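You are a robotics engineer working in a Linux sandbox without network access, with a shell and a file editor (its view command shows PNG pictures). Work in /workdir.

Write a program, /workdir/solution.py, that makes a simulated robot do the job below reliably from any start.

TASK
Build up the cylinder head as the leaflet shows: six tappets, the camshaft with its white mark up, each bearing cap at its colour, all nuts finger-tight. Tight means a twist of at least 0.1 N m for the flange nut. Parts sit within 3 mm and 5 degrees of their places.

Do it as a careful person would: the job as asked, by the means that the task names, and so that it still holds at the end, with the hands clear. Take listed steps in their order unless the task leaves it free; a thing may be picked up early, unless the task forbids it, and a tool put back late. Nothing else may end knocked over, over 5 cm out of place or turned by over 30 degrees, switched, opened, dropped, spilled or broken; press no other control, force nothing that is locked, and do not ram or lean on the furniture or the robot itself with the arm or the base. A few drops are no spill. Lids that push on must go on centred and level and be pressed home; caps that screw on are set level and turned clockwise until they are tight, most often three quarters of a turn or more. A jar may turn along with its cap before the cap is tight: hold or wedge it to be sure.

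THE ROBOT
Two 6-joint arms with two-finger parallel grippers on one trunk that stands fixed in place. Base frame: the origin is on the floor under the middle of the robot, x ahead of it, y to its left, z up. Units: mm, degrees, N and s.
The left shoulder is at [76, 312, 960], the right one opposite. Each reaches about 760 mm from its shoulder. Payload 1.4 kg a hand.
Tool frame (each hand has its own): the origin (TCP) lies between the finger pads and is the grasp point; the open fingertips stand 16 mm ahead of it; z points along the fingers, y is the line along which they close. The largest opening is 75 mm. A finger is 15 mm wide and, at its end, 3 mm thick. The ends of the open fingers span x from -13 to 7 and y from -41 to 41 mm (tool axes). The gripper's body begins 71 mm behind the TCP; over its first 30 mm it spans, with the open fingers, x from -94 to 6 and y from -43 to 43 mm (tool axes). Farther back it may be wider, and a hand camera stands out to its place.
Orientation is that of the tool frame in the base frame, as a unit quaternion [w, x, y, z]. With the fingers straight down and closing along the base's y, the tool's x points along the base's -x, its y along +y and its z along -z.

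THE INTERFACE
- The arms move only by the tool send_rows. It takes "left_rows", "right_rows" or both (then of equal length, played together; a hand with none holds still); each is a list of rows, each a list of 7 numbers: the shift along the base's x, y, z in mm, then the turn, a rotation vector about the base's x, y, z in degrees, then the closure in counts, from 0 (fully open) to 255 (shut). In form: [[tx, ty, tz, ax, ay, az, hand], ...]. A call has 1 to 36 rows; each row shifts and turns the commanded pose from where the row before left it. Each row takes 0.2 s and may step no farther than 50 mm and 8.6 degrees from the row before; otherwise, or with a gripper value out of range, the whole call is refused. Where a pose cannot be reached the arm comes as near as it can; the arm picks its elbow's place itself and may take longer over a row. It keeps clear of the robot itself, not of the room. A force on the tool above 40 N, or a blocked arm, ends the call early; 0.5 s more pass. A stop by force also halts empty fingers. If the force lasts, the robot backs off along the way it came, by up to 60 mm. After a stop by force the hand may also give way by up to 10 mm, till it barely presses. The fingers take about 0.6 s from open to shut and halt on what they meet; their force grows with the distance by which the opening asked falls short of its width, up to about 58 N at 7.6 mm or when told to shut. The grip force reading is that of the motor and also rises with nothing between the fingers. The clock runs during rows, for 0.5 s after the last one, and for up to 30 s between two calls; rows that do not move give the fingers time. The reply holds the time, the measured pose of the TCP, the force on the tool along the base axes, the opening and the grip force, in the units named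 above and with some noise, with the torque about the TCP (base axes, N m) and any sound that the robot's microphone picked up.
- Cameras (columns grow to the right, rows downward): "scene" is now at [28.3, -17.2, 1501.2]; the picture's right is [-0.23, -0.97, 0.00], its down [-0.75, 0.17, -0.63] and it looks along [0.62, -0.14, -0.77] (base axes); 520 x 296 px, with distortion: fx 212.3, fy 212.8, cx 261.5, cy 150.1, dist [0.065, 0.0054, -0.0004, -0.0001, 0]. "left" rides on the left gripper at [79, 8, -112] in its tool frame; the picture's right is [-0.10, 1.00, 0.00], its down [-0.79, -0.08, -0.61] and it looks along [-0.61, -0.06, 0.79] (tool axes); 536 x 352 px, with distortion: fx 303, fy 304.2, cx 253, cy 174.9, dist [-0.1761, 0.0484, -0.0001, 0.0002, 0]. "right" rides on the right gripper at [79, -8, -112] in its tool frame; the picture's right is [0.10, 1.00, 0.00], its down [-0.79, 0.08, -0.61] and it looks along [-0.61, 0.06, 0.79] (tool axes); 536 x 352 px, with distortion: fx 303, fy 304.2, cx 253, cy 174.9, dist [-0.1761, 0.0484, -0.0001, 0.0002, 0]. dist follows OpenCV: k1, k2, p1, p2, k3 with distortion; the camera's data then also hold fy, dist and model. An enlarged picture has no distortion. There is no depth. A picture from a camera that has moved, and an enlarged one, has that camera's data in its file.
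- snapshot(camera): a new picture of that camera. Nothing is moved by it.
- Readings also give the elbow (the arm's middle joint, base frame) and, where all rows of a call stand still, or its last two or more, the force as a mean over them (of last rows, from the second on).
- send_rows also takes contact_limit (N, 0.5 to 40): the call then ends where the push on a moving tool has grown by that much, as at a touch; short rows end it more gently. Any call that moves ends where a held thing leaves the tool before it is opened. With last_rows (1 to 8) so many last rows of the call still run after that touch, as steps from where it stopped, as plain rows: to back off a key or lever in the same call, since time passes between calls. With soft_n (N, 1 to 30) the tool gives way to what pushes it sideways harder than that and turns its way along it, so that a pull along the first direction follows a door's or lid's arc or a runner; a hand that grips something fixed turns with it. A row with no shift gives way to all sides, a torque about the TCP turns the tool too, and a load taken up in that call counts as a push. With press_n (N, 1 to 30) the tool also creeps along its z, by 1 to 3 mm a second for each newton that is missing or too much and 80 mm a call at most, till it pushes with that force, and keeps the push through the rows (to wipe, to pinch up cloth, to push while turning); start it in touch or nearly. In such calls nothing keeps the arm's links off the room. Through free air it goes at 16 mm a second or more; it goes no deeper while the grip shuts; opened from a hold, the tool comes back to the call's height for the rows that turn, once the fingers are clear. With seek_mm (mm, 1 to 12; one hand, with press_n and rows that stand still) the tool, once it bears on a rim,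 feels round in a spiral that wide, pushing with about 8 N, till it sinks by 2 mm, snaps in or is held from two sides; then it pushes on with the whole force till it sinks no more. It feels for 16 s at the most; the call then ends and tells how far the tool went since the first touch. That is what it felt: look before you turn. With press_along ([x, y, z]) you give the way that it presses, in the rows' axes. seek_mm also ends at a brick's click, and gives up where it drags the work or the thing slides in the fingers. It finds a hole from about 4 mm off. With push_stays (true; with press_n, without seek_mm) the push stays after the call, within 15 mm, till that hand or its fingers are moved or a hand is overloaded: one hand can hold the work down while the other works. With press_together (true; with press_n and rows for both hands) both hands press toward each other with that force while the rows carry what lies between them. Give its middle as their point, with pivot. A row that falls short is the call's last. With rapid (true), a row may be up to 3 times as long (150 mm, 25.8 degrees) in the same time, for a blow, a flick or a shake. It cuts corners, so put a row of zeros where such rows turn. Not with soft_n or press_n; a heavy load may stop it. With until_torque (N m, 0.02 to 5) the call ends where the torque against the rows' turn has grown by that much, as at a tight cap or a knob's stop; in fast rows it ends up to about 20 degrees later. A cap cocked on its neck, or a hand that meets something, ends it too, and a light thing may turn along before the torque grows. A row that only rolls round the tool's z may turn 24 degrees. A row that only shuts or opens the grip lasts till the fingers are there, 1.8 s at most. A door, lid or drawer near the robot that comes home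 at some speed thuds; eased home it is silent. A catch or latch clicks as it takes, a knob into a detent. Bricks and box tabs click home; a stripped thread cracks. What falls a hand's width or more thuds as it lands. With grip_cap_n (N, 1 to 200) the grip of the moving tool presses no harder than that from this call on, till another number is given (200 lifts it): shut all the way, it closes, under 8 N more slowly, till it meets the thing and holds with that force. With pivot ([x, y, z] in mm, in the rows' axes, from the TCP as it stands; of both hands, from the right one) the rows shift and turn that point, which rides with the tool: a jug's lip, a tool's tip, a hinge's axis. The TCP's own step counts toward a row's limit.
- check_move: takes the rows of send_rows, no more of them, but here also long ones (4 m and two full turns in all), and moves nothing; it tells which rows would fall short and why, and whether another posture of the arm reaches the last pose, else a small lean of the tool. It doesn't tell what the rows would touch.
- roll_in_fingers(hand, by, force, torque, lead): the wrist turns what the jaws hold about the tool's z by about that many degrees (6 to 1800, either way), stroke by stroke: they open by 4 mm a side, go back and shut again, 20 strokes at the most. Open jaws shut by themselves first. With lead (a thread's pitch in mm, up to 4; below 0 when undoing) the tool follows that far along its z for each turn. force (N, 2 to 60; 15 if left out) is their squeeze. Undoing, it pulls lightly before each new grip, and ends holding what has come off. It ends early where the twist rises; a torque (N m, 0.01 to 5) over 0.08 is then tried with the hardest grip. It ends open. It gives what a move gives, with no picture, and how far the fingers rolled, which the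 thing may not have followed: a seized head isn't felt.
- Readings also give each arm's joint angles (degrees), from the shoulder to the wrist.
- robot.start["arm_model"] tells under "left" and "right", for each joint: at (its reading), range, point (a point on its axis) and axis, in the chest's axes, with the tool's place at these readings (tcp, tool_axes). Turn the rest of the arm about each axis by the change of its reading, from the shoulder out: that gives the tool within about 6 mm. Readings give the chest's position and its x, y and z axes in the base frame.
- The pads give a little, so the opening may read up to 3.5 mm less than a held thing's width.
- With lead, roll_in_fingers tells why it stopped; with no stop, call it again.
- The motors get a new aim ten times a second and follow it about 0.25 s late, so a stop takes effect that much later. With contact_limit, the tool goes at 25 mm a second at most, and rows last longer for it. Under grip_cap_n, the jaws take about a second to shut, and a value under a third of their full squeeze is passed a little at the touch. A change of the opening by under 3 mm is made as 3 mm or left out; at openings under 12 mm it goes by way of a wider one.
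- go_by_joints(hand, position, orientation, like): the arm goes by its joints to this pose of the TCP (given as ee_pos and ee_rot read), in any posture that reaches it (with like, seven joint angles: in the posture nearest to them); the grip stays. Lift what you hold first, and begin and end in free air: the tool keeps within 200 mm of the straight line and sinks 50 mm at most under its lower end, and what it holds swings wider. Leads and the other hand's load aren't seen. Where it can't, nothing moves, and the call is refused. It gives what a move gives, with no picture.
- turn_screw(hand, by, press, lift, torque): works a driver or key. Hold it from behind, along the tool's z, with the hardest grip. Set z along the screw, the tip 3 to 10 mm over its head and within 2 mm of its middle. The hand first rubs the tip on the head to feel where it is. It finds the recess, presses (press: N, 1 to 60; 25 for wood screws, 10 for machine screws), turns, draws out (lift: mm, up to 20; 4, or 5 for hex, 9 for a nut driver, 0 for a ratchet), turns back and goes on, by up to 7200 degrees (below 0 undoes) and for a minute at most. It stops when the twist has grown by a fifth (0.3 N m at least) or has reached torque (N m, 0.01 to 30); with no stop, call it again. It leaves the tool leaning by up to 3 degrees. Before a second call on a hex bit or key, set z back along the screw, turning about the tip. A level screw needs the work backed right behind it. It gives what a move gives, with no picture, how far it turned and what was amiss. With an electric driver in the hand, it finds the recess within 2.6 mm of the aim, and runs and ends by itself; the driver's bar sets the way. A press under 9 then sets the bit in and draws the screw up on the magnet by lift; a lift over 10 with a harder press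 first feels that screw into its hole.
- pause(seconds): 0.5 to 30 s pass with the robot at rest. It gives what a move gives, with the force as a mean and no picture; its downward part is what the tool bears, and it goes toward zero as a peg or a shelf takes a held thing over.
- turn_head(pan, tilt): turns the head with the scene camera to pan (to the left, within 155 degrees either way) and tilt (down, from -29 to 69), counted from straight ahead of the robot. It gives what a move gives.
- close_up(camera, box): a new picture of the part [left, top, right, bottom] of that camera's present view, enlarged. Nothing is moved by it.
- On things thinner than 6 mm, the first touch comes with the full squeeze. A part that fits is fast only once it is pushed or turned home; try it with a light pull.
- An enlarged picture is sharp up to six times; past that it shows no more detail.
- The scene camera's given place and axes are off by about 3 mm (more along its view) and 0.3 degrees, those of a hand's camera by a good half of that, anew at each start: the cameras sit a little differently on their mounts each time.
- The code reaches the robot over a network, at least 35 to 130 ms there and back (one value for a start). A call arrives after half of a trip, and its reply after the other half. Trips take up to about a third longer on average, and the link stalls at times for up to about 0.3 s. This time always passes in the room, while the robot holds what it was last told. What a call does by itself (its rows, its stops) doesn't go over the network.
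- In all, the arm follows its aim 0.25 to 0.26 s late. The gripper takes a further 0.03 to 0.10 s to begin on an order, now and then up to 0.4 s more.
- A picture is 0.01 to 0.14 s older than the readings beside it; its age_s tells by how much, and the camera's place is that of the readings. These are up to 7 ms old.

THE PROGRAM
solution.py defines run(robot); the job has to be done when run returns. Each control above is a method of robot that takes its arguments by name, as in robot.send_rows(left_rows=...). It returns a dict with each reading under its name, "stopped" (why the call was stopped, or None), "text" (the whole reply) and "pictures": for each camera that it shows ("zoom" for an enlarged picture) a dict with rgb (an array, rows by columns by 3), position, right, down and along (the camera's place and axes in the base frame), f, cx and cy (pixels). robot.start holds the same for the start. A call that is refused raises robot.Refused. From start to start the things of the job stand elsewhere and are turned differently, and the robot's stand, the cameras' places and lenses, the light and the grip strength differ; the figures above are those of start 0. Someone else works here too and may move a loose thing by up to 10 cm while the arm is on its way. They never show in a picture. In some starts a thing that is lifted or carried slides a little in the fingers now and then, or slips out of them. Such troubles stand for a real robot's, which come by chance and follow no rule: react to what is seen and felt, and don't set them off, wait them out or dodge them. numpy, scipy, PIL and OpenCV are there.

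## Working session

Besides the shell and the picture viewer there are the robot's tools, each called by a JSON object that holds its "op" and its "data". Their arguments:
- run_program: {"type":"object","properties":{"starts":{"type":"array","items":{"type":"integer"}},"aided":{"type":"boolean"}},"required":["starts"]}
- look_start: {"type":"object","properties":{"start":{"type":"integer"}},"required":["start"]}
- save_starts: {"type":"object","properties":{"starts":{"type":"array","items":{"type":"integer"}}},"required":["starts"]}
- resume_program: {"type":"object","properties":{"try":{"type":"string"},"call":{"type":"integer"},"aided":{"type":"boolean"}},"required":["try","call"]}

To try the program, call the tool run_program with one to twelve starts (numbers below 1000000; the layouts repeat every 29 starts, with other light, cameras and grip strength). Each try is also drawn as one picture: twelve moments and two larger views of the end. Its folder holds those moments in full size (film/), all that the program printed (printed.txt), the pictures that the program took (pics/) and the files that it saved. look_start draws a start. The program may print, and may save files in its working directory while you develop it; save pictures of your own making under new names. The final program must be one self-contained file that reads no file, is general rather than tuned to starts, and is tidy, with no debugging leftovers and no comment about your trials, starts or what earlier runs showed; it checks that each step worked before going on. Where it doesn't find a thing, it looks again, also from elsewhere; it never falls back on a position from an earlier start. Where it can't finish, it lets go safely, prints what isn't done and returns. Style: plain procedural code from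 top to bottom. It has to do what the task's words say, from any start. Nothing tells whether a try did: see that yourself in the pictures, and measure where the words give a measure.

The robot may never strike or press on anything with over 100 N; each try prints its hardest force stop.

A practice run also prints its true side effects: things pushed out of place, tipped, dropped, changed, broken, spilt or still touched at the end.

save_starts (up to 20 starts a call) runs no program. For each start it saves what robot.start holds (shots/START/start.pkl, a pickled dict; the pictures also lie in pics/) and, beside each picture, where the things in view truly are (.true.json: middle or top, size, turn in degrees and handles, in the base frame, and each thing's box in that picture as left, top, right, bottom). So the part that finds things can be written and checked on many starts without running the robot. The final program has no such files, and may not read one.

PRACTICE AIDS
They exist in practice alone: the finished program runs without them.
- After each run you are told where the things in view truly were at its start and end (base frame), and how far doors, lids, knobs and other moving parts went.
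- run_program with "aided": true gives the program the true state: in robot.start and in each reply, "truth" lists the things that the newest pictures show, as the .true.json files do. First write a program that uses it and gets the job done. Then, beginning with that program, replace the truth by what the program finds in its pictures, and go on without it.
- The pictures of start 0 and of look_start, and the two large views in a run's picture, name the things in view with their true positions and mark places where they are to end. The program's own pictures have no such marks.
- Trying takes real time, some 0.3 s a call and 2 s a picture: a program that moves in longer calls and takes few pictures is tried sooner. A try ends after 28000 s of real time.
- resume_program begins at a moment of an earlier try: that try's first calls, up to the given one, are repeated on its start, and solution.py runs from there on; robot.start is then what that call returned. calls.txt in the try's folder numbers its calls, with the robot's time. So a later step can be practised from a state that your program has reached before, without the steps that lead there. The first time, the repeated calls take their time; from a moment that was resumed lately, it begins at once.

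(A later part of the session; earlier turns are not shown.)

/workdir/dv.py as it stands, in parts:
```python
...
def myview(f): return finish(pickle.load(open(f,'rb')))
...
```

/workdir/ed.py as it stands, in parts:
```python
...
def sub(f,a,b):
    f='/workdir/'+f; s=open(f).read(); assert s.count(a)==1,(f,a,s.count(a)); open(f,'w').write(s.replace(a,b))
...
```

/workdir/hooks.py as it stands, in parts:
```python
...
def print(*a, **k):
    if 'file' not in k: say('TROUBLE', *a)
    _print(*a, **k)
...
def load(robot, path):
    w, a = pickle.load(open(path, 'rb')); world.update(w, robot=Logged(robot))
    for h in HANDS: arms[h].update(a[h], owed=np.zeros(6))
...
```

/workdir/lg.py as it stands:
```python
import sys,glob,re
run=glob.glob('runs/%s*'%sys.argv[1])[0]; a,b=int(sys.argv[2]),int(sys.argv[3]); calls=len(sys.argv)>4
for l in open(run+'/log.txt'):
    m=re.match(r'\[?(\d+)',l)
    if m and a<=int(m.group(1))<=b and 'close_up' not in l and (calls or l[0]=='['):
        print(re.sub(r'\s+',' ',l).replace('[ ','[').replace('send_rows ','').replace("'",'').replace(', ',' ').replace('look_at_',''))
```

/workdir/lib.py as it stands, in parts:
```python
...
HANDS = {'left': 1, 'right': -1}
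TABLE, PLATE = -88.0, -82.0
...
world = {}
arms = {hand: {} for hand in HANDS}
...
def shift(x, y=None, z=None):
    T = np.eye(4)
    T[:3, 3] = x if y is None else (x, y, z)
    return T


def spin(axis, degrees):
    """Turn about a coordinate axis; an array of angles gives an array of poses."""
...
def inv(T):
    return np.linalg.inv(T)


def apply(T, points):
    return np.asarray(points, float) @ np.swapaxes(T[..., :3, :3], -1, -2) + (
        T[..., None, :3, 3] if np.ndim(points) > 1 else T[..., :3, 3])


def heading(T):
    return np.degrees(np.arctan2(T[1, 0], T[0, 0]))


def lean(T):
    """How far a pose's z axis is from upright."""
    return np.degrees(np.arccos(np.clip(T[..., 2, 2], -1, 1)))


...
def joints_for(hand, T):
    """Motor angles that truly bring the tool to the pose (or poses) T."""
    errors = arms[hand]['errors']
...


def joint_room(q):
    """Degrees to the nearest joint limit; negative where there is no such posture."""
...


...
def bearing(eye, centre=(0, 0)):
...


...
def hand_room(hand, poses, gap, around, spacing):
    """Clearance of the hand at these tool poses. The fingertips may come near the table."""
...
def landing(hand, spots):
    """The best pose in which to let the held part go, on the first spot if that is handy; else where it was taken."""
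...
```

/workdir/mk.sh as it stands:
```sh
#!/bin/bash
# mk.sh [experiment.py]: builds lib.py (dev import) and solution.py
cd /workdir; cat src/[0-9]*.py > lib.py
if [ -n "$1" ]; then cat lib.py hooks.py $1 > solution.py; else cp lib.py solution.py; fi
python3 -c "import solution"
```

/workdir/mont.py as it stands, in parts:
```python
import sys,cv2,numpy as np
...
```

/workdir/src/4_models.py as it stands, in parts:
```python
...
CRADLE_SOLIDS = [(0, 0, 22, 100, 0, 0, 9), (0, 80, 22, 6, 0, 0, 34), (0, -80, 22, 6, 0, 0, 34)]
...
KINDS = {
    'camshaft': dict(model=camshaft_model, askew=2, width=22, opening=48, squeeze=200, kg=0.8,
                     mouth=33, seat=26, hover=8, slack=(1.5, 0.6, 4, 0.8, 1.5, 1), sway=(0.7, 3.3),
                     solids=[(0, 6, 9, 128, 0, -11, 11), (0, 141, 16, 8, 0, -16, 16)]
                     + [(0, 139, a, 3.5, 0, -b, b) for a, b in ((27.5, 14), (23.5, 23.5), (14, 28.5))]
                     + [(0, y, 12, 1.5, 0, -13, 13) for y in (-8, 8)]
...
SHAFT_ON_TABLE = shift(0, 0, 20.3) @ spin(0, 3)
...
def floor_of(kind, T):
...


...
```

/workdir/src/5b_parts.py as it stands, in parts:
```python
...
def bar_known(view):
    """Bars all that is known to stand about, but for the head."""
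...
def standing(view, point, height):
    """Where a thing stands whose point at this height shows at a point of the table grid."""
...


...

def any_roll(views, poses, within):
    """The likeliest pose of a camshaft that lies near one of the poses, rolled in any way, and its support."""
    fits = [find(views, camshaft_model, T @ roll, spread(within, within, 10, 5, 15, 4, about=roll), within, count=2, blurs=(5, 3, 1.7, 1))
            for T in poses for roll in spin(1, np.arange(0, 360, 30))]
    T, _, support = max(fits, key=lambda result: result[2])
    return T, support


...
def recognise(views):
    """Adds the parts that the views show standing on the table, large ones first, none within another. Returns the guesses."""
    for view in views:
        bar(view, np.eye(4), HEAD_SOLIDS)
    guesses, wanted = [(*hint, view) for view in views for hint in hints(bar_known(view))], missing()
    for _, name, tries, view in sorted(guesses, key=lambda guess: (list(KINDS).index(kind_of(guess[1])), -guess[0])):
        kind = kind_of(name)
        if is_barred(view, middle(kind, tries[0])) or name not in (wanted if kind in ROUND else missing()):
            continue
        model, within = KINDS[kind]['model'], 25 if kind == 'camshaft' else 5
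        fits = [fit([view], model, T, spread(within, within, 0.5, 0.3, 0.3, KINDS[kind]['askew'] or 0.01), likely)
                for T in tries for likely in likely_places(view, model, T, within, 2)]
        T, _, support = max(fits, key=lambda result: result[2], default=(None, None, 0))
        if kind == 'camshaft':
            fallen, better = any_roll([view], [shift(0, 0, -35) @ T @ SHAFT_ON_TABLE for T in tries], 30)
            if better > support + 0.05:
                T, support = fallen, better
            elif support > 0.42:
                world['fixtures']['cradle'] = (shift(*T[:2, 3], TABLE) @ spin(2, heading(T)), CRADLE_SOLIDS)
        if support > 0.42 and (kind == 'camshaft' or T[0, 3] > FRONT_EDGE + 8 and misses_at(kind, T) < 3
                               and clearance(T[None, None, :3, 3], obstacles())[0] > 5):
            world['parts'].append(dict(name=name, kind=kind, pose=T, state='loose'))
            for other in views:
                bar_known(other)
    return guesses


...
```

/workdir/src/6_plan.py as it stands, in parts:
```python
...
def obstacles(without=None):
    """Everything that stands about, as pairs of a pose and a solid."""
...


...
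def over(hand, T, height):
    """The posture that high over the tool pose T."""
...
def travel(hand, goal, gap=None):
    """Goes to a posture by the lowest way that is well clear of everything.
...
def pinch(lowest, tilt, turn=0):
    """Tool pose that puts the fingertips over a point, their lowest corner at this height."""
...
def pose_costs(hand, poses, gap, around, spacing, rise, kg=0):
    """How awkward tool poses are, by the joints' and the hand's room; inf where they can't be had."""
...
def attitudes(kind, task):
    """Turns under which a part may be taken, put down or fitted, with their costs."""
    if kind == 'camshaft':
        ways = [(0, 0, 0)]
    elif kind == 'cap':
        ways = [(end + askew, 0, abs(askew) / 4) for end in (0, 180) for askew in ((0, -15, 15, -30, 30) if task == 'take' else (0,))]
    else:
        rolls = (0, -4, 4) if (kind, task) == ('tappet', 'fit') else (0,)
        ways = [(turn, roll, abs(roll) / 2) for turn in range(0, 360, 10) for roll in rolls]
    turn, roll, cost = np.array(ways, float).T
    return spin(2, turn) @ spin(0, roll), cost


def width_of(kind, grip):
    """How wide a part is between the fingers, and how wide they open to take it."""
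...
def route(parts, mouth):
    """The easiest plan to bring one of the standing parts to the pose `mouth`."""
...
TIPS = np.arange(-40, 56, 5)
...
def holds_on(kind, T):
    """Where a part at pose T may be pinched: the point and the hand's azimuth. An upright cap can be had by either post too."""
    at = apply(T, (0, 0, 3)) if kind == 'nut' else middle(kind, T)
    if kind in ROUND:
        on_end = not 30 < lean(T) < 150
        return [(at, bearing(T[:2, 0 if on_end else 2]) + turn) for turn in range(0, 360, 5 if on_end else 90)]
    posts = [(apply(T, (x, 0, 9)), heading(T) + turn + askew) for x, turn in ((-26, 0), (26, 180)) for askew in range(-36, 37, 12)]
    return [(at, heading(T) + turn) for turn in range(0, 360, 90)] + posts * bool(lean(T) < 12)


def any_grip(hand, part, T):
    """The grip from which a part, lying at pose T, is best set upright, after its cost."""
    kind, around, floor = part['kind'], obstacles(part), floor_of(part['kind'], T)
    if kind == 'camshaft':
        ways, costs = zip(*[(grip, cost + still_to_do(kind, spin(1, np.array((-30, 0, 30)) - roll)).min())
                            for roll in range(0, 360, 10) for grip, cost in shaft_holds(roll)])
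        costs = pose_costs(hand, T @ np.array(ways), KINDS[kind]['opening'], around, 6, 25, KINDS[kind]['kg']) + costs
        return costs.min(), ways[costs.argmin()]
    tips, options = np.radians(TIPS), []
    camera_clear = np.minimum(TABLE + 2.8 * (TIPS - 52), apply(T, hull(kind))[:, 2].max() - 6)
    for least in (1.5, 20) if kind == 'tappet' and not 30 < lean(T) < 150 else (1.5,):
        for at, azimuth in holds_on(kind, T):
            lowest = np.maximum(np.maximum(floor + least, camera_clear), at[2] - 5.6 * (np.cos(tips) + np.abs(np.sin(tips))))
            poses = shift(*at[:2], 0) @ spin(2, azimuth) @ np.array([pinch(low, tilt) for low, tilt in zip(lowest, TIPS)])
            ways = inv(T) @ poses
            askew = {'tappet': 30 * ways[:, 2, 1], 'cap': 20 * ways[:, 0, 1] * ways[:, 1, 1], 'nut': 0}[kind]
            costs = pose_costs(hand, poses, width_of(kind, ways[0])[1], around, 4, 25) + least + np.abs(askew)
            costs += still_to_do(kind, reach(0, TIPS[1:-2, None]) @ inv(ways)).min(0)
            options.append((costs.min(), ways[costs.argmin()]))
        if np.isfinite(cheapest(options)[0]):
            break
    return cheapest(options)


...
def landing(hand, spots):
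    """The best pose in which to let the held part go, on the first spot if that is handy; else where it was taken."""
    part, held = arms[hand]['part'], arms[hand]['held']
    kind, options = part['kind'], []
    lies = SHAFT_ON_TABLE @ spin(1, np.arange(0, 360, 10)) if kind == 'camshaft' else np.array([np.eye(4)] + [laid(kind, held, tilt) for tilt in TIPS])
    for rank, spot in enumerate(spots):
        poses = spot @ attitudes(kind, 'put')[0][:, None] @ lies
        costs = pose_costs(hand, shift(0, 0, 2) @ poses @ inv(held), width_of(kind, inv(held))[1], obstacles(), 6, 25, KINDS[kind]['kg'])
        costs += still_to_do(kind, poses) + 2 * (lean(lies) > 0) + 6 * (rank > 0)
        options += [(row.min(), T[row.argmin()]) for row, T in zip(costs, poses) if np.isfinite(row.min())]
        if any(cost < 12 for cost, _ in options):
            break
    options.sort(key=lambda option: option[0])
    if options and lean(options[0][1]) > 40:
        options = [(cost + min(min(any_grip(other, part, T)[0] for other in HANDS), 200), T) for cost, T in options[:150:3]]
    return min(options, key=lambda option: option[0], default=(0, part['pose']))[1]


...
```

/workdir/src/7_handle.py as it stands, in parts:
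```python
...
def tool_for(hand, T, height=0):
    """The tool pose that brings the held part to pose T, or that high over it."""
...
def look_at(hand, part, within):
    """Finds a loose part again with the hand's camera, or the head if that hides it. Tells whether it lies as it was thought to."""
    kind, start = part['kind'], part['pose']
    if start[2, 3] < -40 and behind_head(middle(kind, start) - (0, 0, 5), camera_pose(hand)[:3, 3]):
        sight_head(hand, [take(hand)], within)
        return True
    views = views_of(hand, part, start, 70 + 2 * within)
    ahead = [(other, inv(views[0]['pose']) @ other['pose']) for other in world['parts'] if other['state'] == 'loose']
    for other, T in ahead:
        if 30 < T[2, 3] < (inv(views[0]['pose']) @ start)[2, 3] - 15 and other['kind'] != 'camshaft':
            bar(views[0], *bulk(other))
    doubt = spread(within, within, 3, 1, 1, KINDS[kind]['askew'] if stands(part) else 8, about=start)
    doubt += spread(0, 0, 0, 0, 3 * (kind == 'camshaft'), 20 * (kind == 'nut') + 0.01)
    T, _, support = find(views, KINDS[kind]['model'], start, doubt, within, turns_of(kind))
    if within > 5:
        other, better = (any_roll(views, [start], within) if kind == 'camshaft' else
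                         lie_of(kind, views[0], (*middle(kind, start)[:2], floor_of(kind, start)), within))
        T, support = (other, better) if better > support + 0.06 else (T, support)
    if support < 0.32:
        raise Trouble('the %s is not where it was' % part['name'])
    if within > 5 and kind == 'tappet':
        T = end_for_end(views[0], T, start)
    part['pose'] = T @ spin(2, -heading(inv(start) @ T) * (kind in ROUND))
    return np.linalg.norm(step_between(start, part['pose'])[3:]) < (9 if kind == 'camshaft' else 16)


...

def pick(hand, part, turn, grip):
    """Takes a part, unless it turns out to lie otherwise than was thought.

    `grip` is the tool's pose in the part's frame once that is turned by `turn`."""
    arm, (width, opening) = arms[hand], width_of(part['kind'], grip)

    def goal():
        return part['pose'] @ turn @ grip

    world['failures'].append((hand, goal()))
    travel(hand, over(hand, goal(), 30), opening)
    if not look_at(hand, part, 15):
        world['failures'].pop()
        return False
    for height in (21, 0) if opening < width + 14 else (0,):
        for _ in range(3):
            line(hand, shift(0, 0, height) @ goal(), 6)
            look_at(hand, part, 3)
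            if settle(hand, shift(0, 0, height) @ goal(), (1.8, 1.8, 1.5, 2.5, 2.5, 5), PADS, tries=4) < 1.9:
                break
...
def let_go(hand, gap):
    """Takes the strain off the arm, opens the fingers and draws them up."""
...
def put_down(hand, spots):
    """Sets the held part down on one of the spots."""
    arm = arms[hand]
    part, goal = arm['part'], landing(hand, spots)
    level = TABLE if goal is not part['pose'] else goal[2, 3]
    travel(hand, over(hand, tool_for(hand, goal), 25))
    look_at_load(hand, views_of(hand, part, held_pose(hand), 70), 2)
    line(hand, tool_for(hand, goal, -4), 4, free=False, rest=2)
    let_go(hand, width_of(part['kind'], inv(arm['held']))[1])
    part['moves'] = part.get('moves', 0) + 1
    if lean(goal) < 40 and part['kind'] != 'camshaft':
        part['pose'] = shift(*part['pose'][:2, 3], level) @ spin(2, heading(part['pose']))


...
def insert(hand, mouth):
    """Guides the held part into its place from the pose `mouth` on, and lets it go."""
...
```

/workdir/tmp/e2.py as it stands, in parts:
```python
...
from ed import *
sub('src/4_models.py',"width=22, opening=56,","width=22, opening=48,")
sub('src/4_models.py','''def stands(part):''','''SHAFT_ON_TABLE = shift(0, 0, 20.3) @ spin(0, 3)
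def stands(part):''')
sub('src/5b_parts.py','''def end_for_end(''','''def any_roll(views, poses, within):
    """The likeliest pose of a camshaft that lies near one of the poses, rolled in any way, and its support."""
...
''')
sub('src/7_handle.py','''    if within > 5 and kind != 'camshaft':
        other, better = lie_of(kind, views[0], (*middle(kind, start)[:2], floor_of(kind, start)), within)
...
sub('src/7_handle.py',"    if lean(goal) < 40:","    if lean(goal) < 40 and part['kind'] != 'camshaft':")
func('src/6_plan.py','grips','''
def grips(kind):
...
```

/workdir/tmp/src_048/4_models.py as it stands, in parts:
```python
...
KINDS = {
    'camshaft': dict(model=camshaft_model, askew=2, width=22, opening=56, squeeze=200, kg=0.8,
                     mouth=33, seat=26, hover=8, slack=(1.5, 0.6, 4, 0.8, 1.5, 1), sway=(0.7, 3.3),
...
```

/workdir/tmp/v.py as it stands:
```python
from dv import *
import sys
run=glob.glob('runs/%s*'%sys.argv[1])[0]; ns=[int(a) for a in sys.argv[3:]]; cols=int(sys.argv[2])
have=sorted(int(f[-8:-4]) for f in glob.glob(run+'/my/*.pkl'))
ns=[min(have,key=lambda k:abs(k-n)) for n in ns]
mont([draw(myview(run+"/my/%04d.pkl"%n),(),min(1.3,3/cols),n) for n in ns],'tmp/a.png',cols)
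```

```bash
cd /workdir; for s in 180 2 12 20; do echo "# $s"; grep -E "any_roll|TROUBLE|NOTE|route|landing|look_at |newly_at|set_fingers" runs/057_start$s/say.txt | sed 's/  */ /g' | cut -c1-150 | head -42; done
```

```text
# 180
[13] any_roll 8 0.62 [-216. -164. -56.] az -5 pitch 0 roll 14
[38] route ===== camshaft [-217. -164.] -> [0. 0.] left az -95 tilt 20 via None cost 23
[43] any_roll 42 0.68 [-217. -167. -52.] az -5 pitch 0 roll 0
[43] look_at True 0.53 [-215.49 -147.23 -51.81] lean 1
[46] look_at True 0.65 [-216.05 -147.57 -52.1 ] lean 1
[51] set_fingers 21.7
[55] NOTE drop from row 4 of 20
[56] TROUBLE At the camshaft: forced slip
[57] set_fingers 50.8
[62] newly_at None
[69] any_roll 64 0.56 [-106. -157. -64.] az 35 pitch -1 roll 164
[69] route ===== camshaft [-106. -157.] lean 163 -> [0. 0.] right az -55 tilt 21 via [-117. -9.] cost 69 RESCUE
[69] route ===== camshaft [-106. -157.] lean 163 -> [0. 0.] right az -55 tilt 21 via [-117. -9.] cost 109
[74] any_roll 73 0.53 [-108. -154. -56.] az 35 pitch 0 roll 165
[74] look_at True 0.53 [-119.17 -138.2 -56.4 ] lean 165
[77] look_at True 0.52 [-119.38 -137.98 -56.36] lean 165
[79] set_fingers 21.7
[82] landing [ -70.82 -338.89 -67.7 ] lean 120 tilt 16
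[90] route ===== camshaft [ -67. -340.] lean 119 -> [0. 0.] right az -1 tilt 18 via [-117. -9.] cost 32 RESCUE
[90] route ===== camshaft [ -67. -340.] lean 119 -> [0. 0.] right az -1 tilt 18 via [-117. -9.] cost 80
[96] any_roll 95 0.55 [ -67. -343. -65.] az -270 pitch 3 roll -123
[96] look_at True 0.55 [ -87.06 -342.71 -64.24] lean 123
[99] look_at True 0.53 [ -87.71 -344.42 -64.62] lean 123
[104] set_fingers 21.3
[107] landing [ -70.82 -338.89 -67.7 ] lean 30 tilt 14
[115] route ===== camshaft [ -72. -341.] lean 28 -> [0. 0.] right az 0 tilt 17 via [-117. -9.] cost 2 RESCUE
[115] route ===== camshaft [ -72. -341.] lean 28 -> [0. 0.] right az 0 tilt 17 via [-117. -9.] cost 58
[121] any_roll 120 0.51 [ -72. -339. -65.] az -270 pitch 2 roll -31
[121] look_at True 0.51 [ -91.7 -338.81 -64.11] lean 31
[124] look_at True 0.47 [ -92.94 -340.9 -63.68] lean 31
[127] set_fingers 21.7
[130] landing [-160.82 -339.16 -67.7 ] lean 10 tilt 17
[138] route ===== camshaft [-164. -343.] -> [0. 0.] right az 89 tilt 35 via None cost 41
[144] any_roll 143 0.53 [-160. -346. -61.] az 2 pitch 3 roll -12
[144] look_at True 0.39 [-161.19 -325.49 -60.46] lean 12
[147] look_at True 0.54 [-160.75 -324.31 -61.54] lean 12
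[150] TROUBLE At the camshaft: the right arm did not get there: stopped in row 3 (right hand): the force on the tool passed its limit at 43 N (the rea
[151] set_fingers 61.6
[157] newly_at None
[164] any_roll 159 0.61 [-163. -341. -71.] az 2 pitch 3 roll -11
[164] route ===== camshaft [-163. -341.] -> [0. 0.] right az -88 tilt 17 via [-117. -9.] cost 2 RESCUE
[164] route ===== camshaft [-163. -341.] -> [0. 0.] right az -88 tilt 17 via [-117. -9.] cost 42
# 2
[13] any_roll 8 0.6 [-210. -244. -55.] az -7 pitch 0 roll -10
[36] route ===== camshaft [-211. -243.] -> [0. 0.] left az -97 tilt 20 via None cost 15
[41] any_roll 40 0.54 [-207. -246. -54.] az -6 pitch 0 roll 0
[41] look_at True 0.46 [-204.28 -226.44 -54.02] lean 0
[44] look_at True 0.51 [-206.72 -226.76 -53.71] lean 1
[47] set_fingers 21.8
[51] NOTE drop from row 6 of 20
[52] TROUBLE At the camshaft: forced slip
[53] set_fingers 50.9
[58] newly_at None
[65] any_roll 60 0.45 [-127. -214. -74.] az 46 pitch 3 roll -99
[65] route ===== camshaft [-127. -214.] lean 98 -> [0. 0.] right az -45 tilt 7 via [-121. -2.] cost 32 RESCUE
[65] route ===== camshaft [-127. -214.] lean 98 -> [0. 0.] right az -45 tilt 7 via [-121. -2.] cost 64
[70] any_roll 69 0.58 [-127. -211. -68.] az 46 pitch 2 roll 146
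[70] look_at False 0.46 [-141.94 -196.91 -66.83] lean 146
[70] route ===== camshaft [-127. -211.] lean 145 -> [0. 0.] right az -45 tilt -3 via [-121. -2.] cost 82 RESCUE
[70] route ===== camshaft [-127. -211.] lean 145 -> [0. 0.] right az -45 tilt -3 via [-121. -2.] cost 114
[76] any_roll 75 0.62 [-127. -211. -68.] az 46 pitch 2 roll 145
[76] look_at True 0.62 [-141.7 -197.13 -67.31] lean 146
[79] look_at True 0.66 [-141.09 -197.74 -67.93] lean 146
[82] set_fingers 32.5
[82] TROUBLE At the camshaft: the fingers have missed the camshaft
[83] set_fingers 46.6
[89] newly_at None
[96] any_roll 91 0.46 [-116. -202. -71.] az 44 pitch 3 roll 110
[101] route ===== camshaft [-116. -202.] lean 110 -> [0. 0.] right az -47 tilt 17 via [-121. -2.] cost 103 RESCUE
[101] route ===== camshaft [-116. -202.] lean 110 -> [0. 0.] right az -47 tilt 17 via [-121. -2.] cost 135
[106] any_roll 105 0.61 [-117. -198. -67.] az 44 pitch 3 roll -169
[106] look_at False 0.4 [-130.87 -183.51 -66.43] lean 169
[106] route ===== camshaft [-117. -198.] lean 168 -> [0. 0.] right az -47 tilt 17 via [-121. -2.] cost 60 RESCUE
[106] route ===== camshaft [-117. -198.] lean 168 -> [0. 0.] right az -47 tilt 17 via [-121. -2.] cost 91
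[112] any_roll 111 0.63 [-117. -198. -67.] az 44 pitch 3 roll -169
[112] look_at True 0.63 [-130.52 -183.94 -66.16] lean 169
[115] look_at True 0.59 [-129.93 -183.05 -66.74] lean 169
[116] set_fingers 21.8
[119] landing [ -74.32 -331.29 -67.7 ] lean 100 tilt 16
[127] route ===== camshaft [ -74. -328.] lean 101 -> [0. 0.] right az -62 tilt 6 via [-121. -2.] cost 19 RESCUE
[127] route ===== camshaft [ -74. -328.] lean 101 -> [0. 0.] right az -62 tilt 6 via [-121. -2.] cost 59
[133] any_roll 132 0.65 [ -69. -332. -68.] az 30 pitch 2 roll -101
[133] look_at True 0.63 [ -79.15 -314.19 -67.66] lean 101
[136] look_at True 0.64 [ -78.82 -314.31 -67.86] lean 101
[141] look_at True 0.64 [ -78.79 -313.61 -67.42] lean 101
# 12
[13] any_roll 8 0.67 [-103. -329. -57.] az -6 pitch -1 roll 1
[37] route ===== camshaft [-105. -327.] -> [0. 0.] right az 85 tilt 20 via None cost 23
[42] any_roll 41 0.54 [-103. -328. -51.] az -5 pitch 0 roll 0
[42] look_at True 0.4 [-100.98 -307.91 -50.91] lean 0
[45] look_at True 0.5 [-100.88 -308.28 -50.75] lean 0
[47] set_fingers 21.7
[51] NOTE drop from row 4 of 16
[52] TROUBLE At the camshaft: forced slip
[53] set_fingers 50.8
[58] newly_at None
[65] any_roll 63 0.41 [ 52. -272. -89.] az -20 pitch 7 roll -178
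[65] any_roll 64 0.41 [ 80. -160. -65.] az -209 pitch 2 roll 1
[65] any_roll 60 0.39 [ 37. -299. -56.] az -19 pitch 2 roll -130
[65] any_roll 61 0.52 [ 45. -264. -63.] az -186 pitch -5 roll -117
[72] route ===== camshaft [ 45. -264.] lean 116 -> [0. 0.] right az 84 tilt 25 via [-159. -6.] cost 49 RESCUE
[72] route ===== camshaft [ 45. -264.] lean 116 -> [0. 0.] right az 84 tilt 25 via [-159. -6.] cost 84
[76] any_roll 75 0.22 [ 39. -262. -64.] az -185 pitch -5 roll 116
[76] TROUBLE At the camshaft: the camshaft is not where it was
[77] set_fingers 61.9
[82] newly_at None
[89] any_roll 87 0.41 [ 62. -277. -105.] az -26 pitch 2 roll 77
[89] any_roll 88 0.4 [ 79. -158. -63.] az -208 pitch 2 roll -5
[89] any_roll 84 0.38 [ 44. -309. -67.] az -15 pitch 7 roll -4
[89] any_roll 85 0.54 [ 65. -275. -75.] az -11 pitch 9 roll 11
[99] route ===== camshaft [ 47. -264.] -> [0. 0.] right az 85 tilt 20 via None cost 25
[103] any_roll 102 0.2 [ 42. -254. -62.] az -3 pitch 1 roll 88
[103] TROUBLE At the camshaft: the camshaft is not where it was
[104] set_fingers 61.2
[109] newly_at None
[116] any_roll 114 0.41 [ 64. -278. -107.] az -25 pitch 3 roll 55
[116] any_roll 115 0.42 [ 79. -199. -80.] az -24 pitch 6 roll 138
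[126] route ===== camshaft [ 79. -199.] lean 137 -> [0. 0.] right az 67 tilt 46 via [-159. -6.] cost 120 RESCUE
[126] route ===== camshaft [ 79. -199.] lean 137 -> [0. 0.] right az 67 tilt 46 via [-159. -6.] cost 155
[132] any_roll 131 0.19 [ 83. -213. -61.] az -25 pitch 4 roll -41
[132] TROUBLE At the camshaft: the camshaft is not where it was
[133] set_fingers 61.6
[139] newly_at None
[146] any_roll 144 0.38 [ 44. -264. -83.] az -26 pitch -2 roll -127
[146] any_roll 145 0.45 [ 37. -270. -83.] az -24 pitch 0 roll 124
[151] route ===== camshaft [ 16. -266.] -> [0. 0.] right az 66 tilt 20 via None cost 24
[156] any_roll 155 0.18 [ 11. -264. -64.] az -23 pitch 3 roll 128
[156] TROUBLE At the camshaft: the camshaft is not where it was
# 20
[13] any_roll 8 0.64 [-193. -273. -58.] az -16 pitch -1 roll 0
[37] route ===== camshaft [-194. -271.] -> [0. 0.] right az 75 tilt 20 via None cost 9
[42] any_roll 41 0.63 [-193. -274. -53.] az -15 pitch -1 roll 0
[42] look_at True 0.54 [-187.92 -254.45 -52.83] lean 1
[45] look_at True 0.58 [-187.45 -254.71 -52.52] lean 0
[47] set_fingers 21.9
[51] NOTE drop from row 1 of 16
[52] TROUBLE At the camshaft: forced slip
[53] set_fingers 50.8
[58] newly_at None
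[65] any_roll 60 0.6 [-193. -267. -58.] az -15 pitch -1 roll -11
[65] route ===== camshaft [-194. -265.] -> [0. 0.] right az 75 tilt 20 via None cost 9
[70] any_roll 69 0.62 [-194. -268. -53.] az -15 pitch 0 roll 0
[70] look_at True 0.53 [-188.58 -248.38 -52.91] lean 0
[73] look_at True 0.61 [-188.2 -248.76 -52.62] lean 0
[74] set_fingers 21.6
[104] newly_at [ 0.89 0.02 25.18 -0.19 0.07 -0.14]
[104] TROUBLE The head is built up and all nuts are tight.
```

```bash
cd /workdir && ./mk.sh exp_0.py; C=260 N=30 ./py lg.py 057_start180 139 152 c | grep -v sight; grep -E "any_roll|TROUBLE|route|landing|newly_at|set_fingers" runs/057_start180/say.txt | sed 's/  */ /g' | cut -c1-130 | sed -n 38,60p;  grep -E "TROUBLE|landing|settle|newly_at|set_fingers" runs/057_start2/say.txt | sed 's/  */ /g' | cut -c1-130 | sed -n 10,34p; ./py tmp/v.py 057_start12 3 58 61 63 75 && cp tmp/a.png tmp/b.png; ./py tmp/v.py 057_start180 3 143 146 159 && python3 -c "
import cv2,numpy as np
a,b=cv2.imread('tmp/a.png'),cv2.imread('tmp/b.png'); w=min(a.shape[1],b.shape[1]); cv2.imwrite('tmp/a.png',np.vstack([b[:,:w],a[:,:w]]))"
```

```text
139 {right_rows: 2} t 213.2 ([401.9 -300.6 837.9] [0.3 0.1 -1.9] [0.0 -0.04 -0.03] 47.9 0.0 [1 44 0 79 78 107 79]) [] 
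140 {right_rows: 34} t 220.6 ([398.0 -301.1 776.8] [0.3 1.1 1.7] [-0.02 0.07 -0.04] 47.9 0.0 [-13 21 0 148 -14 50 -107]) [] 
141 pause {seconds: 0.5} t 221.7 [] 
142 pause {seconds: 0.5} t 222.7 [] 
[144] any_roll 143 0.53 [-160. -346. -61.] az 2 pitch 3 roll -12 
[144] look_at True 0.39 [-161.19 -325.49 -60.46] lean 12 
145 {right_rows: 6} t 226.1 ([396.4 -300.5 761.8] [-11.5 -4.9 19.2] [-0.12 0.58 0.11] 47.6 0.1 [-14 26 0 150 -22 47 -109]) [] 
[147] look_at True 0.54 [-160.75 -324.31 -61.54] lean 12 
148 {right_rows: 17} t 230.6 ([397.4 -300.2 761.7] [-12.1 -3.0 15.5] [-0.11 0.43 0.06] 47.6 0.1 [-12 25 0 150 -23 52 -105]) [] 
[148] nudge [3.03 0. 0. -4.86 5.24 5.79] [2.31 -1.47 0.56 -0.81 4.69 4.02] 
149 {right_rows: 17} t 234.6 ([397.4 -300.8 761.2] [-15.1 -6.5 21.8] [-0.07 0.68 0.13] 47.6 0.0 [-12 25 0 150 -24 51 -106]) [] 
[149] nudge [0.22 2.42 0. -5.73 0. 0. ] [-0.52 0.52 0.22 -0.89 -0.74 -0.53] 
150 {right_rows: 17} t 235.7 ([396.3 -300.6 762.0] [-1.4 -1.2 2.8] [0.0 0.15 0.01] 47.6 0.0 [-13 26 0 151 -25 49 -106]) [stops so far: 1 the hardest at 43 N stopped in row 3 (right hand): the force on the tool passed its limit at 43 N (the readings are from af
[150] TROUBLE At the camshaft: the right arm did not get there: stopped in row 3 (right hand): the force on the tool passed its limit at 43 N (the readings are from after the stop); the commanded pose is now the measured one 
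151 {right_rows: 1} t 236.7 ([401.1 -300.4 766.6] [-1.3 -1.2 3.9] [0.03 0.09 0.06] 61.6 0.1 [-13 25 0 151 -26 49 -106]) [stops so far: 1 the hardest at 43 N] 
[151] set_fingers 61.6 
152 {right_rows: 5} t 238.3 ([407.2 -300.2 812.9] [0.0 0.3 -2.0] [0.02 0.0 0.01] 61.6 0.0 [-12 13 0 148 -11 50 -106]) [stops so far: 1 the hardest at 43 N] 
[240] newly_at [ 0.87 -0.54 25.93 -0.06 -20.24 -0.18]
[240] route ===== camshaft [ 1. -1.] lean 20 -> [0. 0.] left az -90 tilt 20 via None cost 29
[245] any_roll 244 0.65 [ 1. 1. 27.] az 0 pitch 0 roll -19
[251] set_fingers 21.7
[299] newly_at [ 0.83 -0.6 26.07 -0.11 -2.27 -0.24]
[299] TROUBLE The head is built up and all nuts are tight.
[89] newly_at None
[115] settle 0.43 [-149.44 -170.07 -57.93]
[116] set_fingers 21.8
[119] landing [ -74.32 -331.29 -67.7 ] lean 100 tilt 16
[138] settle 5.2 [ -87.26 -299.27 -56.84]
[145] settle 3.33 [ -90.17 -299.67 -57.9 ]
[152] settle 3.94 [ -89.26 -300.09 -56.93]
[152] TROUBLE At the camshaft: the fingers do not get round the camshaft
[153] set_fingers 61.6
[159] newly_at None
[178] settle 1.14 [ -96.21 -294.63 -57.63]
[179] set_fingers 21.6
[182] landing [ -74.32 -331.29 -67.7 ] lean 50 tilt 16
[205] settle 0.84 [ -79.9 -292.61 -56.71]
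[206] set_fingers 21.8
[209] landing [ -74.32 -331.29 -67.7 ] lean 3 tilt 17
[233] settle 0.98 [ -91.54 -295.9 -56.11]
[234] set_fingers 21.6
[237] landing [-120.25 -166.55 -67.7 ] lean 3 tilt 17
[264] settle 0.98 [-142.41 -136.29 -56.72]
[265] set_fingers 21.8
[280] settle 1.34 [ 1.58 -1.11 42.07 0.39 -0.58 0.08]
[295] newly_at [ 0.03 -0.54 26.13 -0.12 -0.37 -0.12]
[295] TROUBLE The head is built up and all nuts are tight.
```

View /workdir/tmp/a.png

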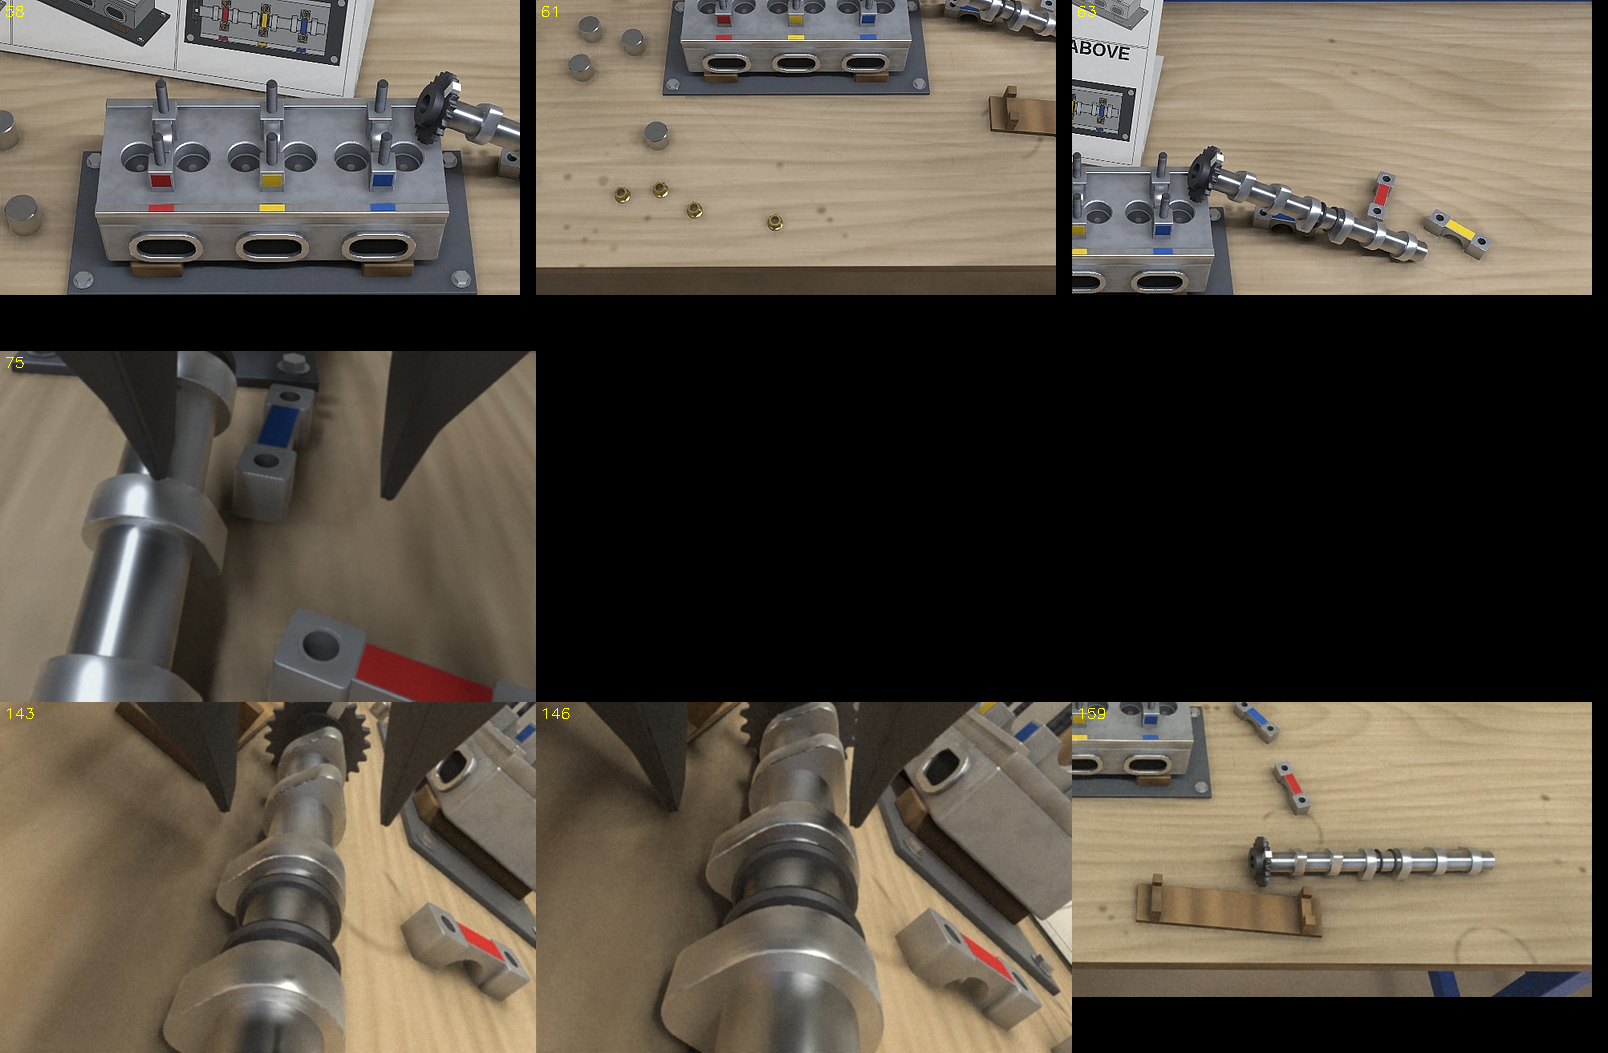

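```bash
cd /workdir && cat > tmp/e3.py <<'E'
import sys; sys.path.insert(0,'/workdir')
from ed import *
sub('src/4_models.py',"width=22, opening=48,","width=22, opening=56,")
sub('src/7_handle.py',"(9 if kind == 'camshaft' else 16)","(7 if kind == 'camshaft' else 16)")
sub('src/7_handle.py',"""    world['failures'].append((hand, goal()))
    travel(hand, over(hand, goal(), 30), opening)
""","""    world['failures'].append((hand, goal()))
    travel(hand, over(hand, goal(), 30), narrowed(opening, goal()))
""")
sub('src/7_handle.py',"""    let_go(hand, width_of(part['kind'], inv(arm['held']))[1])""","""    let_go(hand, narrowed(width_of(part['kind'], inv(arm['held']))[1], tool_for(hand, goal)))""")
sub('src/7_handle.py',"def pick(hand, part, turn, grip):",'''def narrowed(opening, T):
    """An opening, made less where the tool is rolled, to keep the lower finger off the table."""
    return opening * (1 - 0.5 * abs(T[2, 1]))


def pick(hand, part, turn, grip):''')
sub('src/5b_parts.py',"""any_roll([view], [shift(0, 0, -35) @ T @ SHAFT_ON_TABLE for T in tries], 30)""",
 """any_roll([view], [leaning(view, T, heights) for T in tries for heights in ((14, 27), (12, 113), (100, 27))], 30)""")
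sub('src/5b_parts.py',"def any_roll(views, poses, within):",'''def leaning(view, T, heights):
    """The pose of a camshaft that shows where pose T would, but has its ends at these heights over the table."""
    tail, wheel = (standing(view, end, height)[:3, 3] + (0, 0, height) for end, height in zip(apply(T, [(0, -122, 0), (0, 139, 0)]), heights))
    pitch = np.degrees(np.arcsin((heights[1] - heights[0]) / 261))
    return shift((tail + wheel) / 2) @ spin(2, bearing(wheel, tail[:2]) - 90) @ spin(0, pitch) @ shift(0, -8, 0)


def any_roll(views, poses, within):''')
sub('src/5b_parts.py',"""        if kind == 'camshaft':
            fallen, better =""","""        if kind == 'camshaft' and (support < 0.55 or 'cradle' in world['fixtures']):
            fallen, better =""")
sub('src/5b_parts.py',"""            if better > support + 0.05:
                T, support = fallen, better
            elif support > 0.42:
                world['fixtures']['cradle'] = (shift(*T[:2, 3], TABLE) @ spin(2, heading(T)), CRADLE_SOLIDS)
""","""            T, support = (fallen, better) if better > support + 0.05 else (T, support)
""")
sub('src/5b_parts.py',"""            for other in views:
                bar_known(other)
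""","""            if kind == 'camshaft':
                world['fixtures'].setdefault('cradle', (shift(*T[:2, 3], TABLE) @ spin(2, heading(T)), CRADLE_SOLIDS))
            for other in views:
                bar_known(other)
""")
sub('src/6_plan.py',"""        if any(cost < 12 for cost, _ in options):
            break
    options.sort(key=lambda option: option[0])
    if options and lean(options[0][1]) > 40:
""","""        if kind != 'camshaft' and any(cost < 12 for cost, _ in options):
            break
    options.sort(key=lambda option: option[0])
    if kind == 'camshaft':
        options = [(cost + min(route([dict(part, pose=T)], shift(0, 0, KINDS[kind]['mouth']))[0], 300), T) for cost, T in options[:24]]
    elif options and lean(options[0][1]) > 40:
""")
E
python3 tmp/e3.py; ./mk.sh; grep -n "def bearing" -A3 src/*.py; grep -n "SHAFT_ON_TABLE" src/*.py | cut -c1-100
cat > tmp/t12.py <<'E'
from dv import *
import time
run='runs/057_start12'
w,a=pickle.load(open(sorted(glob.glob(run+'/states/*'))[0],'rb')); world.update(w)
for h in HANDS: arms[h].update(a[h])
_a=lib.any_roll
def ar(v,p,w):
    t=time.time(); r=_a(v,p,w); print(v[0]['n'],round(r[1],2),r[0][:3,3].round(),round(bearing(r[0][:2,1])-90),round(np.degrees(np.arcsin(r[0][2,1]))),round(np.degrees(np.arctan2(-r[0][2,0],r[0][2,2]))),'%.0fs'%(time.time()-t)); return r
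lib.any_roll=ar
for first in (60,84):
    world['parts']=[]
    vs=[myview(run+'/my/%04d.pkl'%n) for n in range(first,first+6)]
    for v in vs: v['barred']*=0
    recognise(vs); print([(p['name'],p['pose'][:3,3].round()) for p in world['parts'] if p['kind'] in('camshaft',)])
run='runs/048_start189'
w,a=pickle.load(open(run+'/states/1322.pkl','rb')); world.update(w)
for h in HANDS: arms[h].update(a[h])
p=[p for p in world['parts'] if p['state']=='loose'][0]; T=p['pose']; print(T.round(2),floor_of('nut',T))
for h in HANDS:
    print(h,any_grip(h,p,T)[0])
    for az in range(-90,91,15):
        poses=shift(*apply(T,(0,0,3))[:2],0)@spin(2,az)@np.array([pinch(2.5,t) for t in TIPS])
        c=pose_costs(h,poses,34,obstacles(p),4,25); c2=pose_costs(h,poses,26,obstacles(p),4,25)
        if np.isfinite(c2.min()): print(az,TIPS[c.argmin()],round(c.min(),1),TIPS[c2.argmin()],round(c2.min(),1))
E
./py tmp/t12.py
```

```text
src/3_see.py:80:def bearing(eye, centre=(0, 0)):
src/3_see.py-81-    return np.degrees(np.arctan2(eye[1] - centre[1], eye[0] - centre[0]))
src/3_see.py-82-
src/3_see.py-83-
src/4_models.py:214:SHAFT_ON_TABLE = shift(0, 0, 20.3) @ spin(0, 3)
src/6_plan.py:311:    lies = SHAFT_ON_TABLE @ spin(1, np.arange(0, 360, 10)) if kind == 'camshaft' e
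63 0.62 [  16. -249.  -30.] -4 24 11 4s
[('camshaft', array([  16., -249.,  -30.]))]
87 0.68 [  19. -250.  -32.] -5 24 4 4s
[('camshaft', array([  19., -250.,  -32.]))]
[[ -0.81  -0.05  -0.58 -27.19]
 [ -0.58   0.16   0.8  104.26]
 [  0.05   0.99  -0.16   8.92]
 [  0.     0.     0.     1.  ]] 0.2277424251502147
left inf
right inf
```

```bash
cd /workdir && cat > tmp/t13.py <<'E'
from dv import *
run='runs/048_start189'
w,a=pickle.load(open(run+'/states/1322.pkl','rb')); world.update(w)
for h in HANDS: arms[h].update(a[h])
p=[p for p in world['parts'] if p['state']=='loose'][0]; T=p['pose']; ar=obstacles(p)
tips=np.arange(10,56,9)
for h in HANDS:
    for az in range(-45,46,15):
        poses=shift(*apply(T,(0,0,3))[:2],0)@spin(2,az)@np.array([pinch(2.5,t) for t in tips])
        print(h,az,joint_room(joints_for(h,poses)).round(),hand_room(h,poses,34,ar,4).round(1),hand_room(h,poses,24,ar,4).round(1))
E
./py tmp/t13.py
```

```text
left -45 [-99.  22.  45.  62.  74.  68.] [-6.9 -6.3 -2.5  0.   0.   0. ] [-7.3 -6.3 -2.7  0.   0.   0. ]
left -30 [-99.  24.  47.  64.  76.  65.] [-7.3 -7.7 -6.2 -1.5  0.   0. ] [-7.4 -7.5 -5.8 -1.2  0.   0.7]
left -15 [-99.  23.  46.  63.  76.  66.] [-7.9 -8.  -7.7 -6.2 -2.7 -2.6] [-6.1 -5.2 -5.  -3.1 -0.2  0.1]
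left 0 [-99.  20.  43.  59.  64.  59.] [-7.6 -6.8 -6.8 -6.2 -5.2 -3.4] [-4.1 -4.5 -3.3 -2.8 -1.7  0. ]
left 15 [-99.  14.  36.  51.  53.  47.] [-7.3 -7.  -7.6 -6.  -6.4 -5.2] [-3.8 -4.4 -4.8 -3.1 -2.3 -1.4]
left 30 [-99.   1.  25.  38.  46.  37.] [-7.7 -7.8 -7.9 -7.8 -7.4 -7.9] [-5.  -5.5 -5.7 -5.7 -5.1 -4.2]
left 45 [-99. -99.   2.  15.  22.  27.] [-4.1 -7.1 -7.1 -7.1 -7.4 -8. ] [-4.1 -8.1 -7.1 -7.4 -8.2 -7.2]
right -45 [-99. -99. -99. -99. -99. -99.] [-6.9 -6.3 -2.5  0.   0.   0. ] [-7.3 -6.3 -2.7  0.   0.   0. ]
right -30 [-99. -99. -99. -99. -99. -99.] [-7.3 -7.7 -6.2 -1.5  0.   0. ] [-7.4 -7.5 -5.8 -1.2  0.   0.7]
right -15 [-99. -99. -99. -99.  19.  35.] [-7.9 -8.  -7.7 -6.2 -2.7 -2.6] [-6.1 -5.2 -5.  -3.1 -0.2  0.1]
right 0 [-99. -99. -99.  19.  40.  53.] [-7.6 -6.8 -6.8 -6.2 -5.2 -3.4] [-4.1 -4.5 -3.3 -2.8 -1.7  0. ]
right 15 [-99. -99. -99.  31.  50.  63.] [-7.3 -7.  -7.6 -6.  -6.4 -5.2] [-3.8 -4.4 -4.8 -3.1 -2.3 -1.4]
right 30 [-99. -99. -99.  35.  54.  67.] [-7.7 -7.8 -7.9 -7.8 -7.4 -7.9] [-5.  -5.5 -5.7 -5.7 -5.1 -4.2]
right 45 [-99. -99. -99.  35.  53.  67.] [-4.1 -7.1 -7.1 -7.1 -7.4 -8. ] [-4.1 -8.1 -7.1 -7.4 -8.2 -7.2]
```

```bash
cd /workdir && cat > tmp/e4.py <<'E'
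import sys; sys.path.insert(0,'/workdir')
from ed import *
sub('src/6_plan.py',"for turn in range(0, 360, 5 if on_end else 90)]","for turn in range(0, 360, 5 if on_end else 15 if kind == 'nut' else 90)]")
sub('src/6_plan.py',"'nut': 0}[kind]","'nut': 30 * np.sin(2 * np.arcsin(0.999 * ways[:, 2, 1]))}[kind]")
E
python3 tmp/e4.py; ./mk.sh; python3 -m pyflakes solution.py 2>&1 | head; python3 - <<'E'
import ast,re
s=open('/workdir/solution.py').read(); t=ast.parse(s)
names=[n.name for n in t.body if isinstance(n,(ast.FunctionDef,ast.ClassDef))]+[x.id for n in t.body if isinstance(n,ast.Assign) for g in n.targets for x in ast.walk(g) if isinstance(x,ast.Name)]
print('unused',[n for n in names if len(re.findall(r'\b%s\b'%n,s))<2]); print(max(map(len,s.split('\n'))), len(s.split('\n')))
print([l for l in s.split('\n') if len(l)>150])
E
sed -n 960,964p runs/048_start189/calls.txt | cut -c1-250; ls runs/048_start189/pics | head -4; K=camshaft E=0,1 C=100 N=40 ./py tmp/r.py $(seq 0 28) | sed 's/tap://; s/cap: nut://' | tr '\n' ';'
```

```text
python3.13: No module named pyflakes
unused ['run']
157 2065
["            askew = {'tappet': 30 * ways[:, 2, 1], 'cap': 20 * ways[:, 0, 1] * ways[:, 1, 1], 'nut': 30 * np.sin(2 * np.arcsin(0.999 * ways[:, 2, 1]))}[kind]", "    lies = SHAFT_ON_TABLE @ spin(1, np.arange(0, 360, 10)) if kind == 'camshaft' else np.array([np.eye(4)] + [laid(kind, held, tilt) for tilt in TIPS])"]
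960 1803.5 s close_up
961 1806.6 s send_rows
962 1810.0 s send_rows
963 1813.5 s send_rows
964 1816.9 s send_rows
000_left.json
000_left.png
000_right.json
000_right.png
0 (625, -50) e 0   cam: r30@0(12 q55)  0s;1 (525, -100) e 0   cam: r20@0  0s;2 (475, 0) e 0   cam: l30@0  0s;3 (525, 0) e 0   cam: l30@0  0s;4 (525, 50) e 0   cam: l30@0  0s;5 (575, 0) e 0   cam: l20@0  0s;6 (575, 0) e 0   cam: l20@0  0s;7 (525, -100) e 0   cam: r20@0  0s;8 (475, -50) e 0   cam: r30@0  0s;9 (475, -50) e 0   cam: r30@0  0s;10 (475, 0) e 0   cam: l30@0  0s;11 (475, -150) e 0   cam: r20@0  0s;12 (525, 0) e 0   cam: r20@0  0s;13 (475, -50) e 0   cam: r30@0  0s;14 (475, -50) e 0   cam: r30@0  0s;15 (575, -50) e 0   cam: r30@0  0s;16 (475, -50) e 0   cam: r30@0  0s;17 (525, -100) e 0   cam: r20@0  0s;18 (475, 0) e 0   cam: r20@0  0s;19 (525, -50) e 0   cam: r30@0  0s;20 (425, -100) e 0   cam: r20@0  0s;21 (525, 100) e 0   cam: l20@0  0s;22 (525, 0) e 0   cam: l20@0  0s;23 (525, -100) e 0   cam: r20@0  0s;24 (475, -50) e 0   cam: r20@0  0s;25 (475, -50) e 0   cam: r30@0  0s;26 (525, -100) e 0   cam: r20@0  0s;27 (525, 50) e 0   cam: l30@0  0s;28 (475, -150) e 0   cam: r20@0  0s;
```

```bash
cd /workdir && cat > tmp/t14.py <<'E'
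from dv import *
import time
run='runs/057_start180'
w,a=pickle.load(open(sorted(glob.glob(run+'/states/*'))[0],'rb')); world.update(w)
for h in HANDS: arms[h].update(a[h])
p=[p for p in world['parts'] if p['kind']=='camshaft'][0]
for roll,az in ((164,35),(100,170),(-60,-80)):
  p.update(pose=shift(-106,-157,TABLE)@spin(2,az if roll==164 else az*0+35)@SHAFT_ON_TABLE@spin(1,roll),moves=0,state='loose')
  for k in range(7):
    t=time.time(); c,*r=route([p],shift(0,0,33))
    if c==np.inf: print('none'); break
    _,h,turn,g,spots=r
    print(h,round(c),'take roll',round(np.degrees(np.arcsin((p['pose']@turn@g)[2,1]))),end=' ')
    if not spots: print('direct'); break
    arms[h].update(part=p,held=inv(g)); p['state']='held'; T=landing(h,spots); arms[h]['part']=None
    p.update(pose=T,moves=p['moves']+1,state='loose'); print('->',T[:2,3].round(),round(bearing(T[:2,1])-90),round(np.degrees(np.arctan2(-T[2,0],T[2,2]))),'%.0fs'%(time.time()-t))
E
./py tmp/t14.py
```

```text
right 113 take roll 26 -> [ -71. -339.] 90 -140 6s
right 91 take roll 30 -> [ -71. -339.] 90 -80 6s
right 69 take roll 30 -> [-161. -339.] 0 -30 6s
right 66 take roll 0 -> [-161. -339.] 0 -10 6s
right 74 take roll 10 -> [-161. -339.] 0 0 6s
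right 34 take roll -30 direct
right 144 take roll 30 -> [ -71. -339.] 90 160 6s
right 121 take roll 30 -> [ -71. -339.] 90 -140 6s
right 99 take roll 30 -> [ -71. -339.] 90 -80 6s
right 77 take roll 30 -> [-161. -339.] 0 -30 6s
right 74 take roll 0 -> [-161. -339.] 0 -10 6s
right 82 take roll 10 -> [-161. -339.] 0 0 6s
right 34 take roll -30 direct
right 44 take roll 30 -> [-161. -339.] 0 -10 7s
right 50 take roll 10 -> [-161. -339.] 0 0 6s
right 34 take roll -30 direct
```

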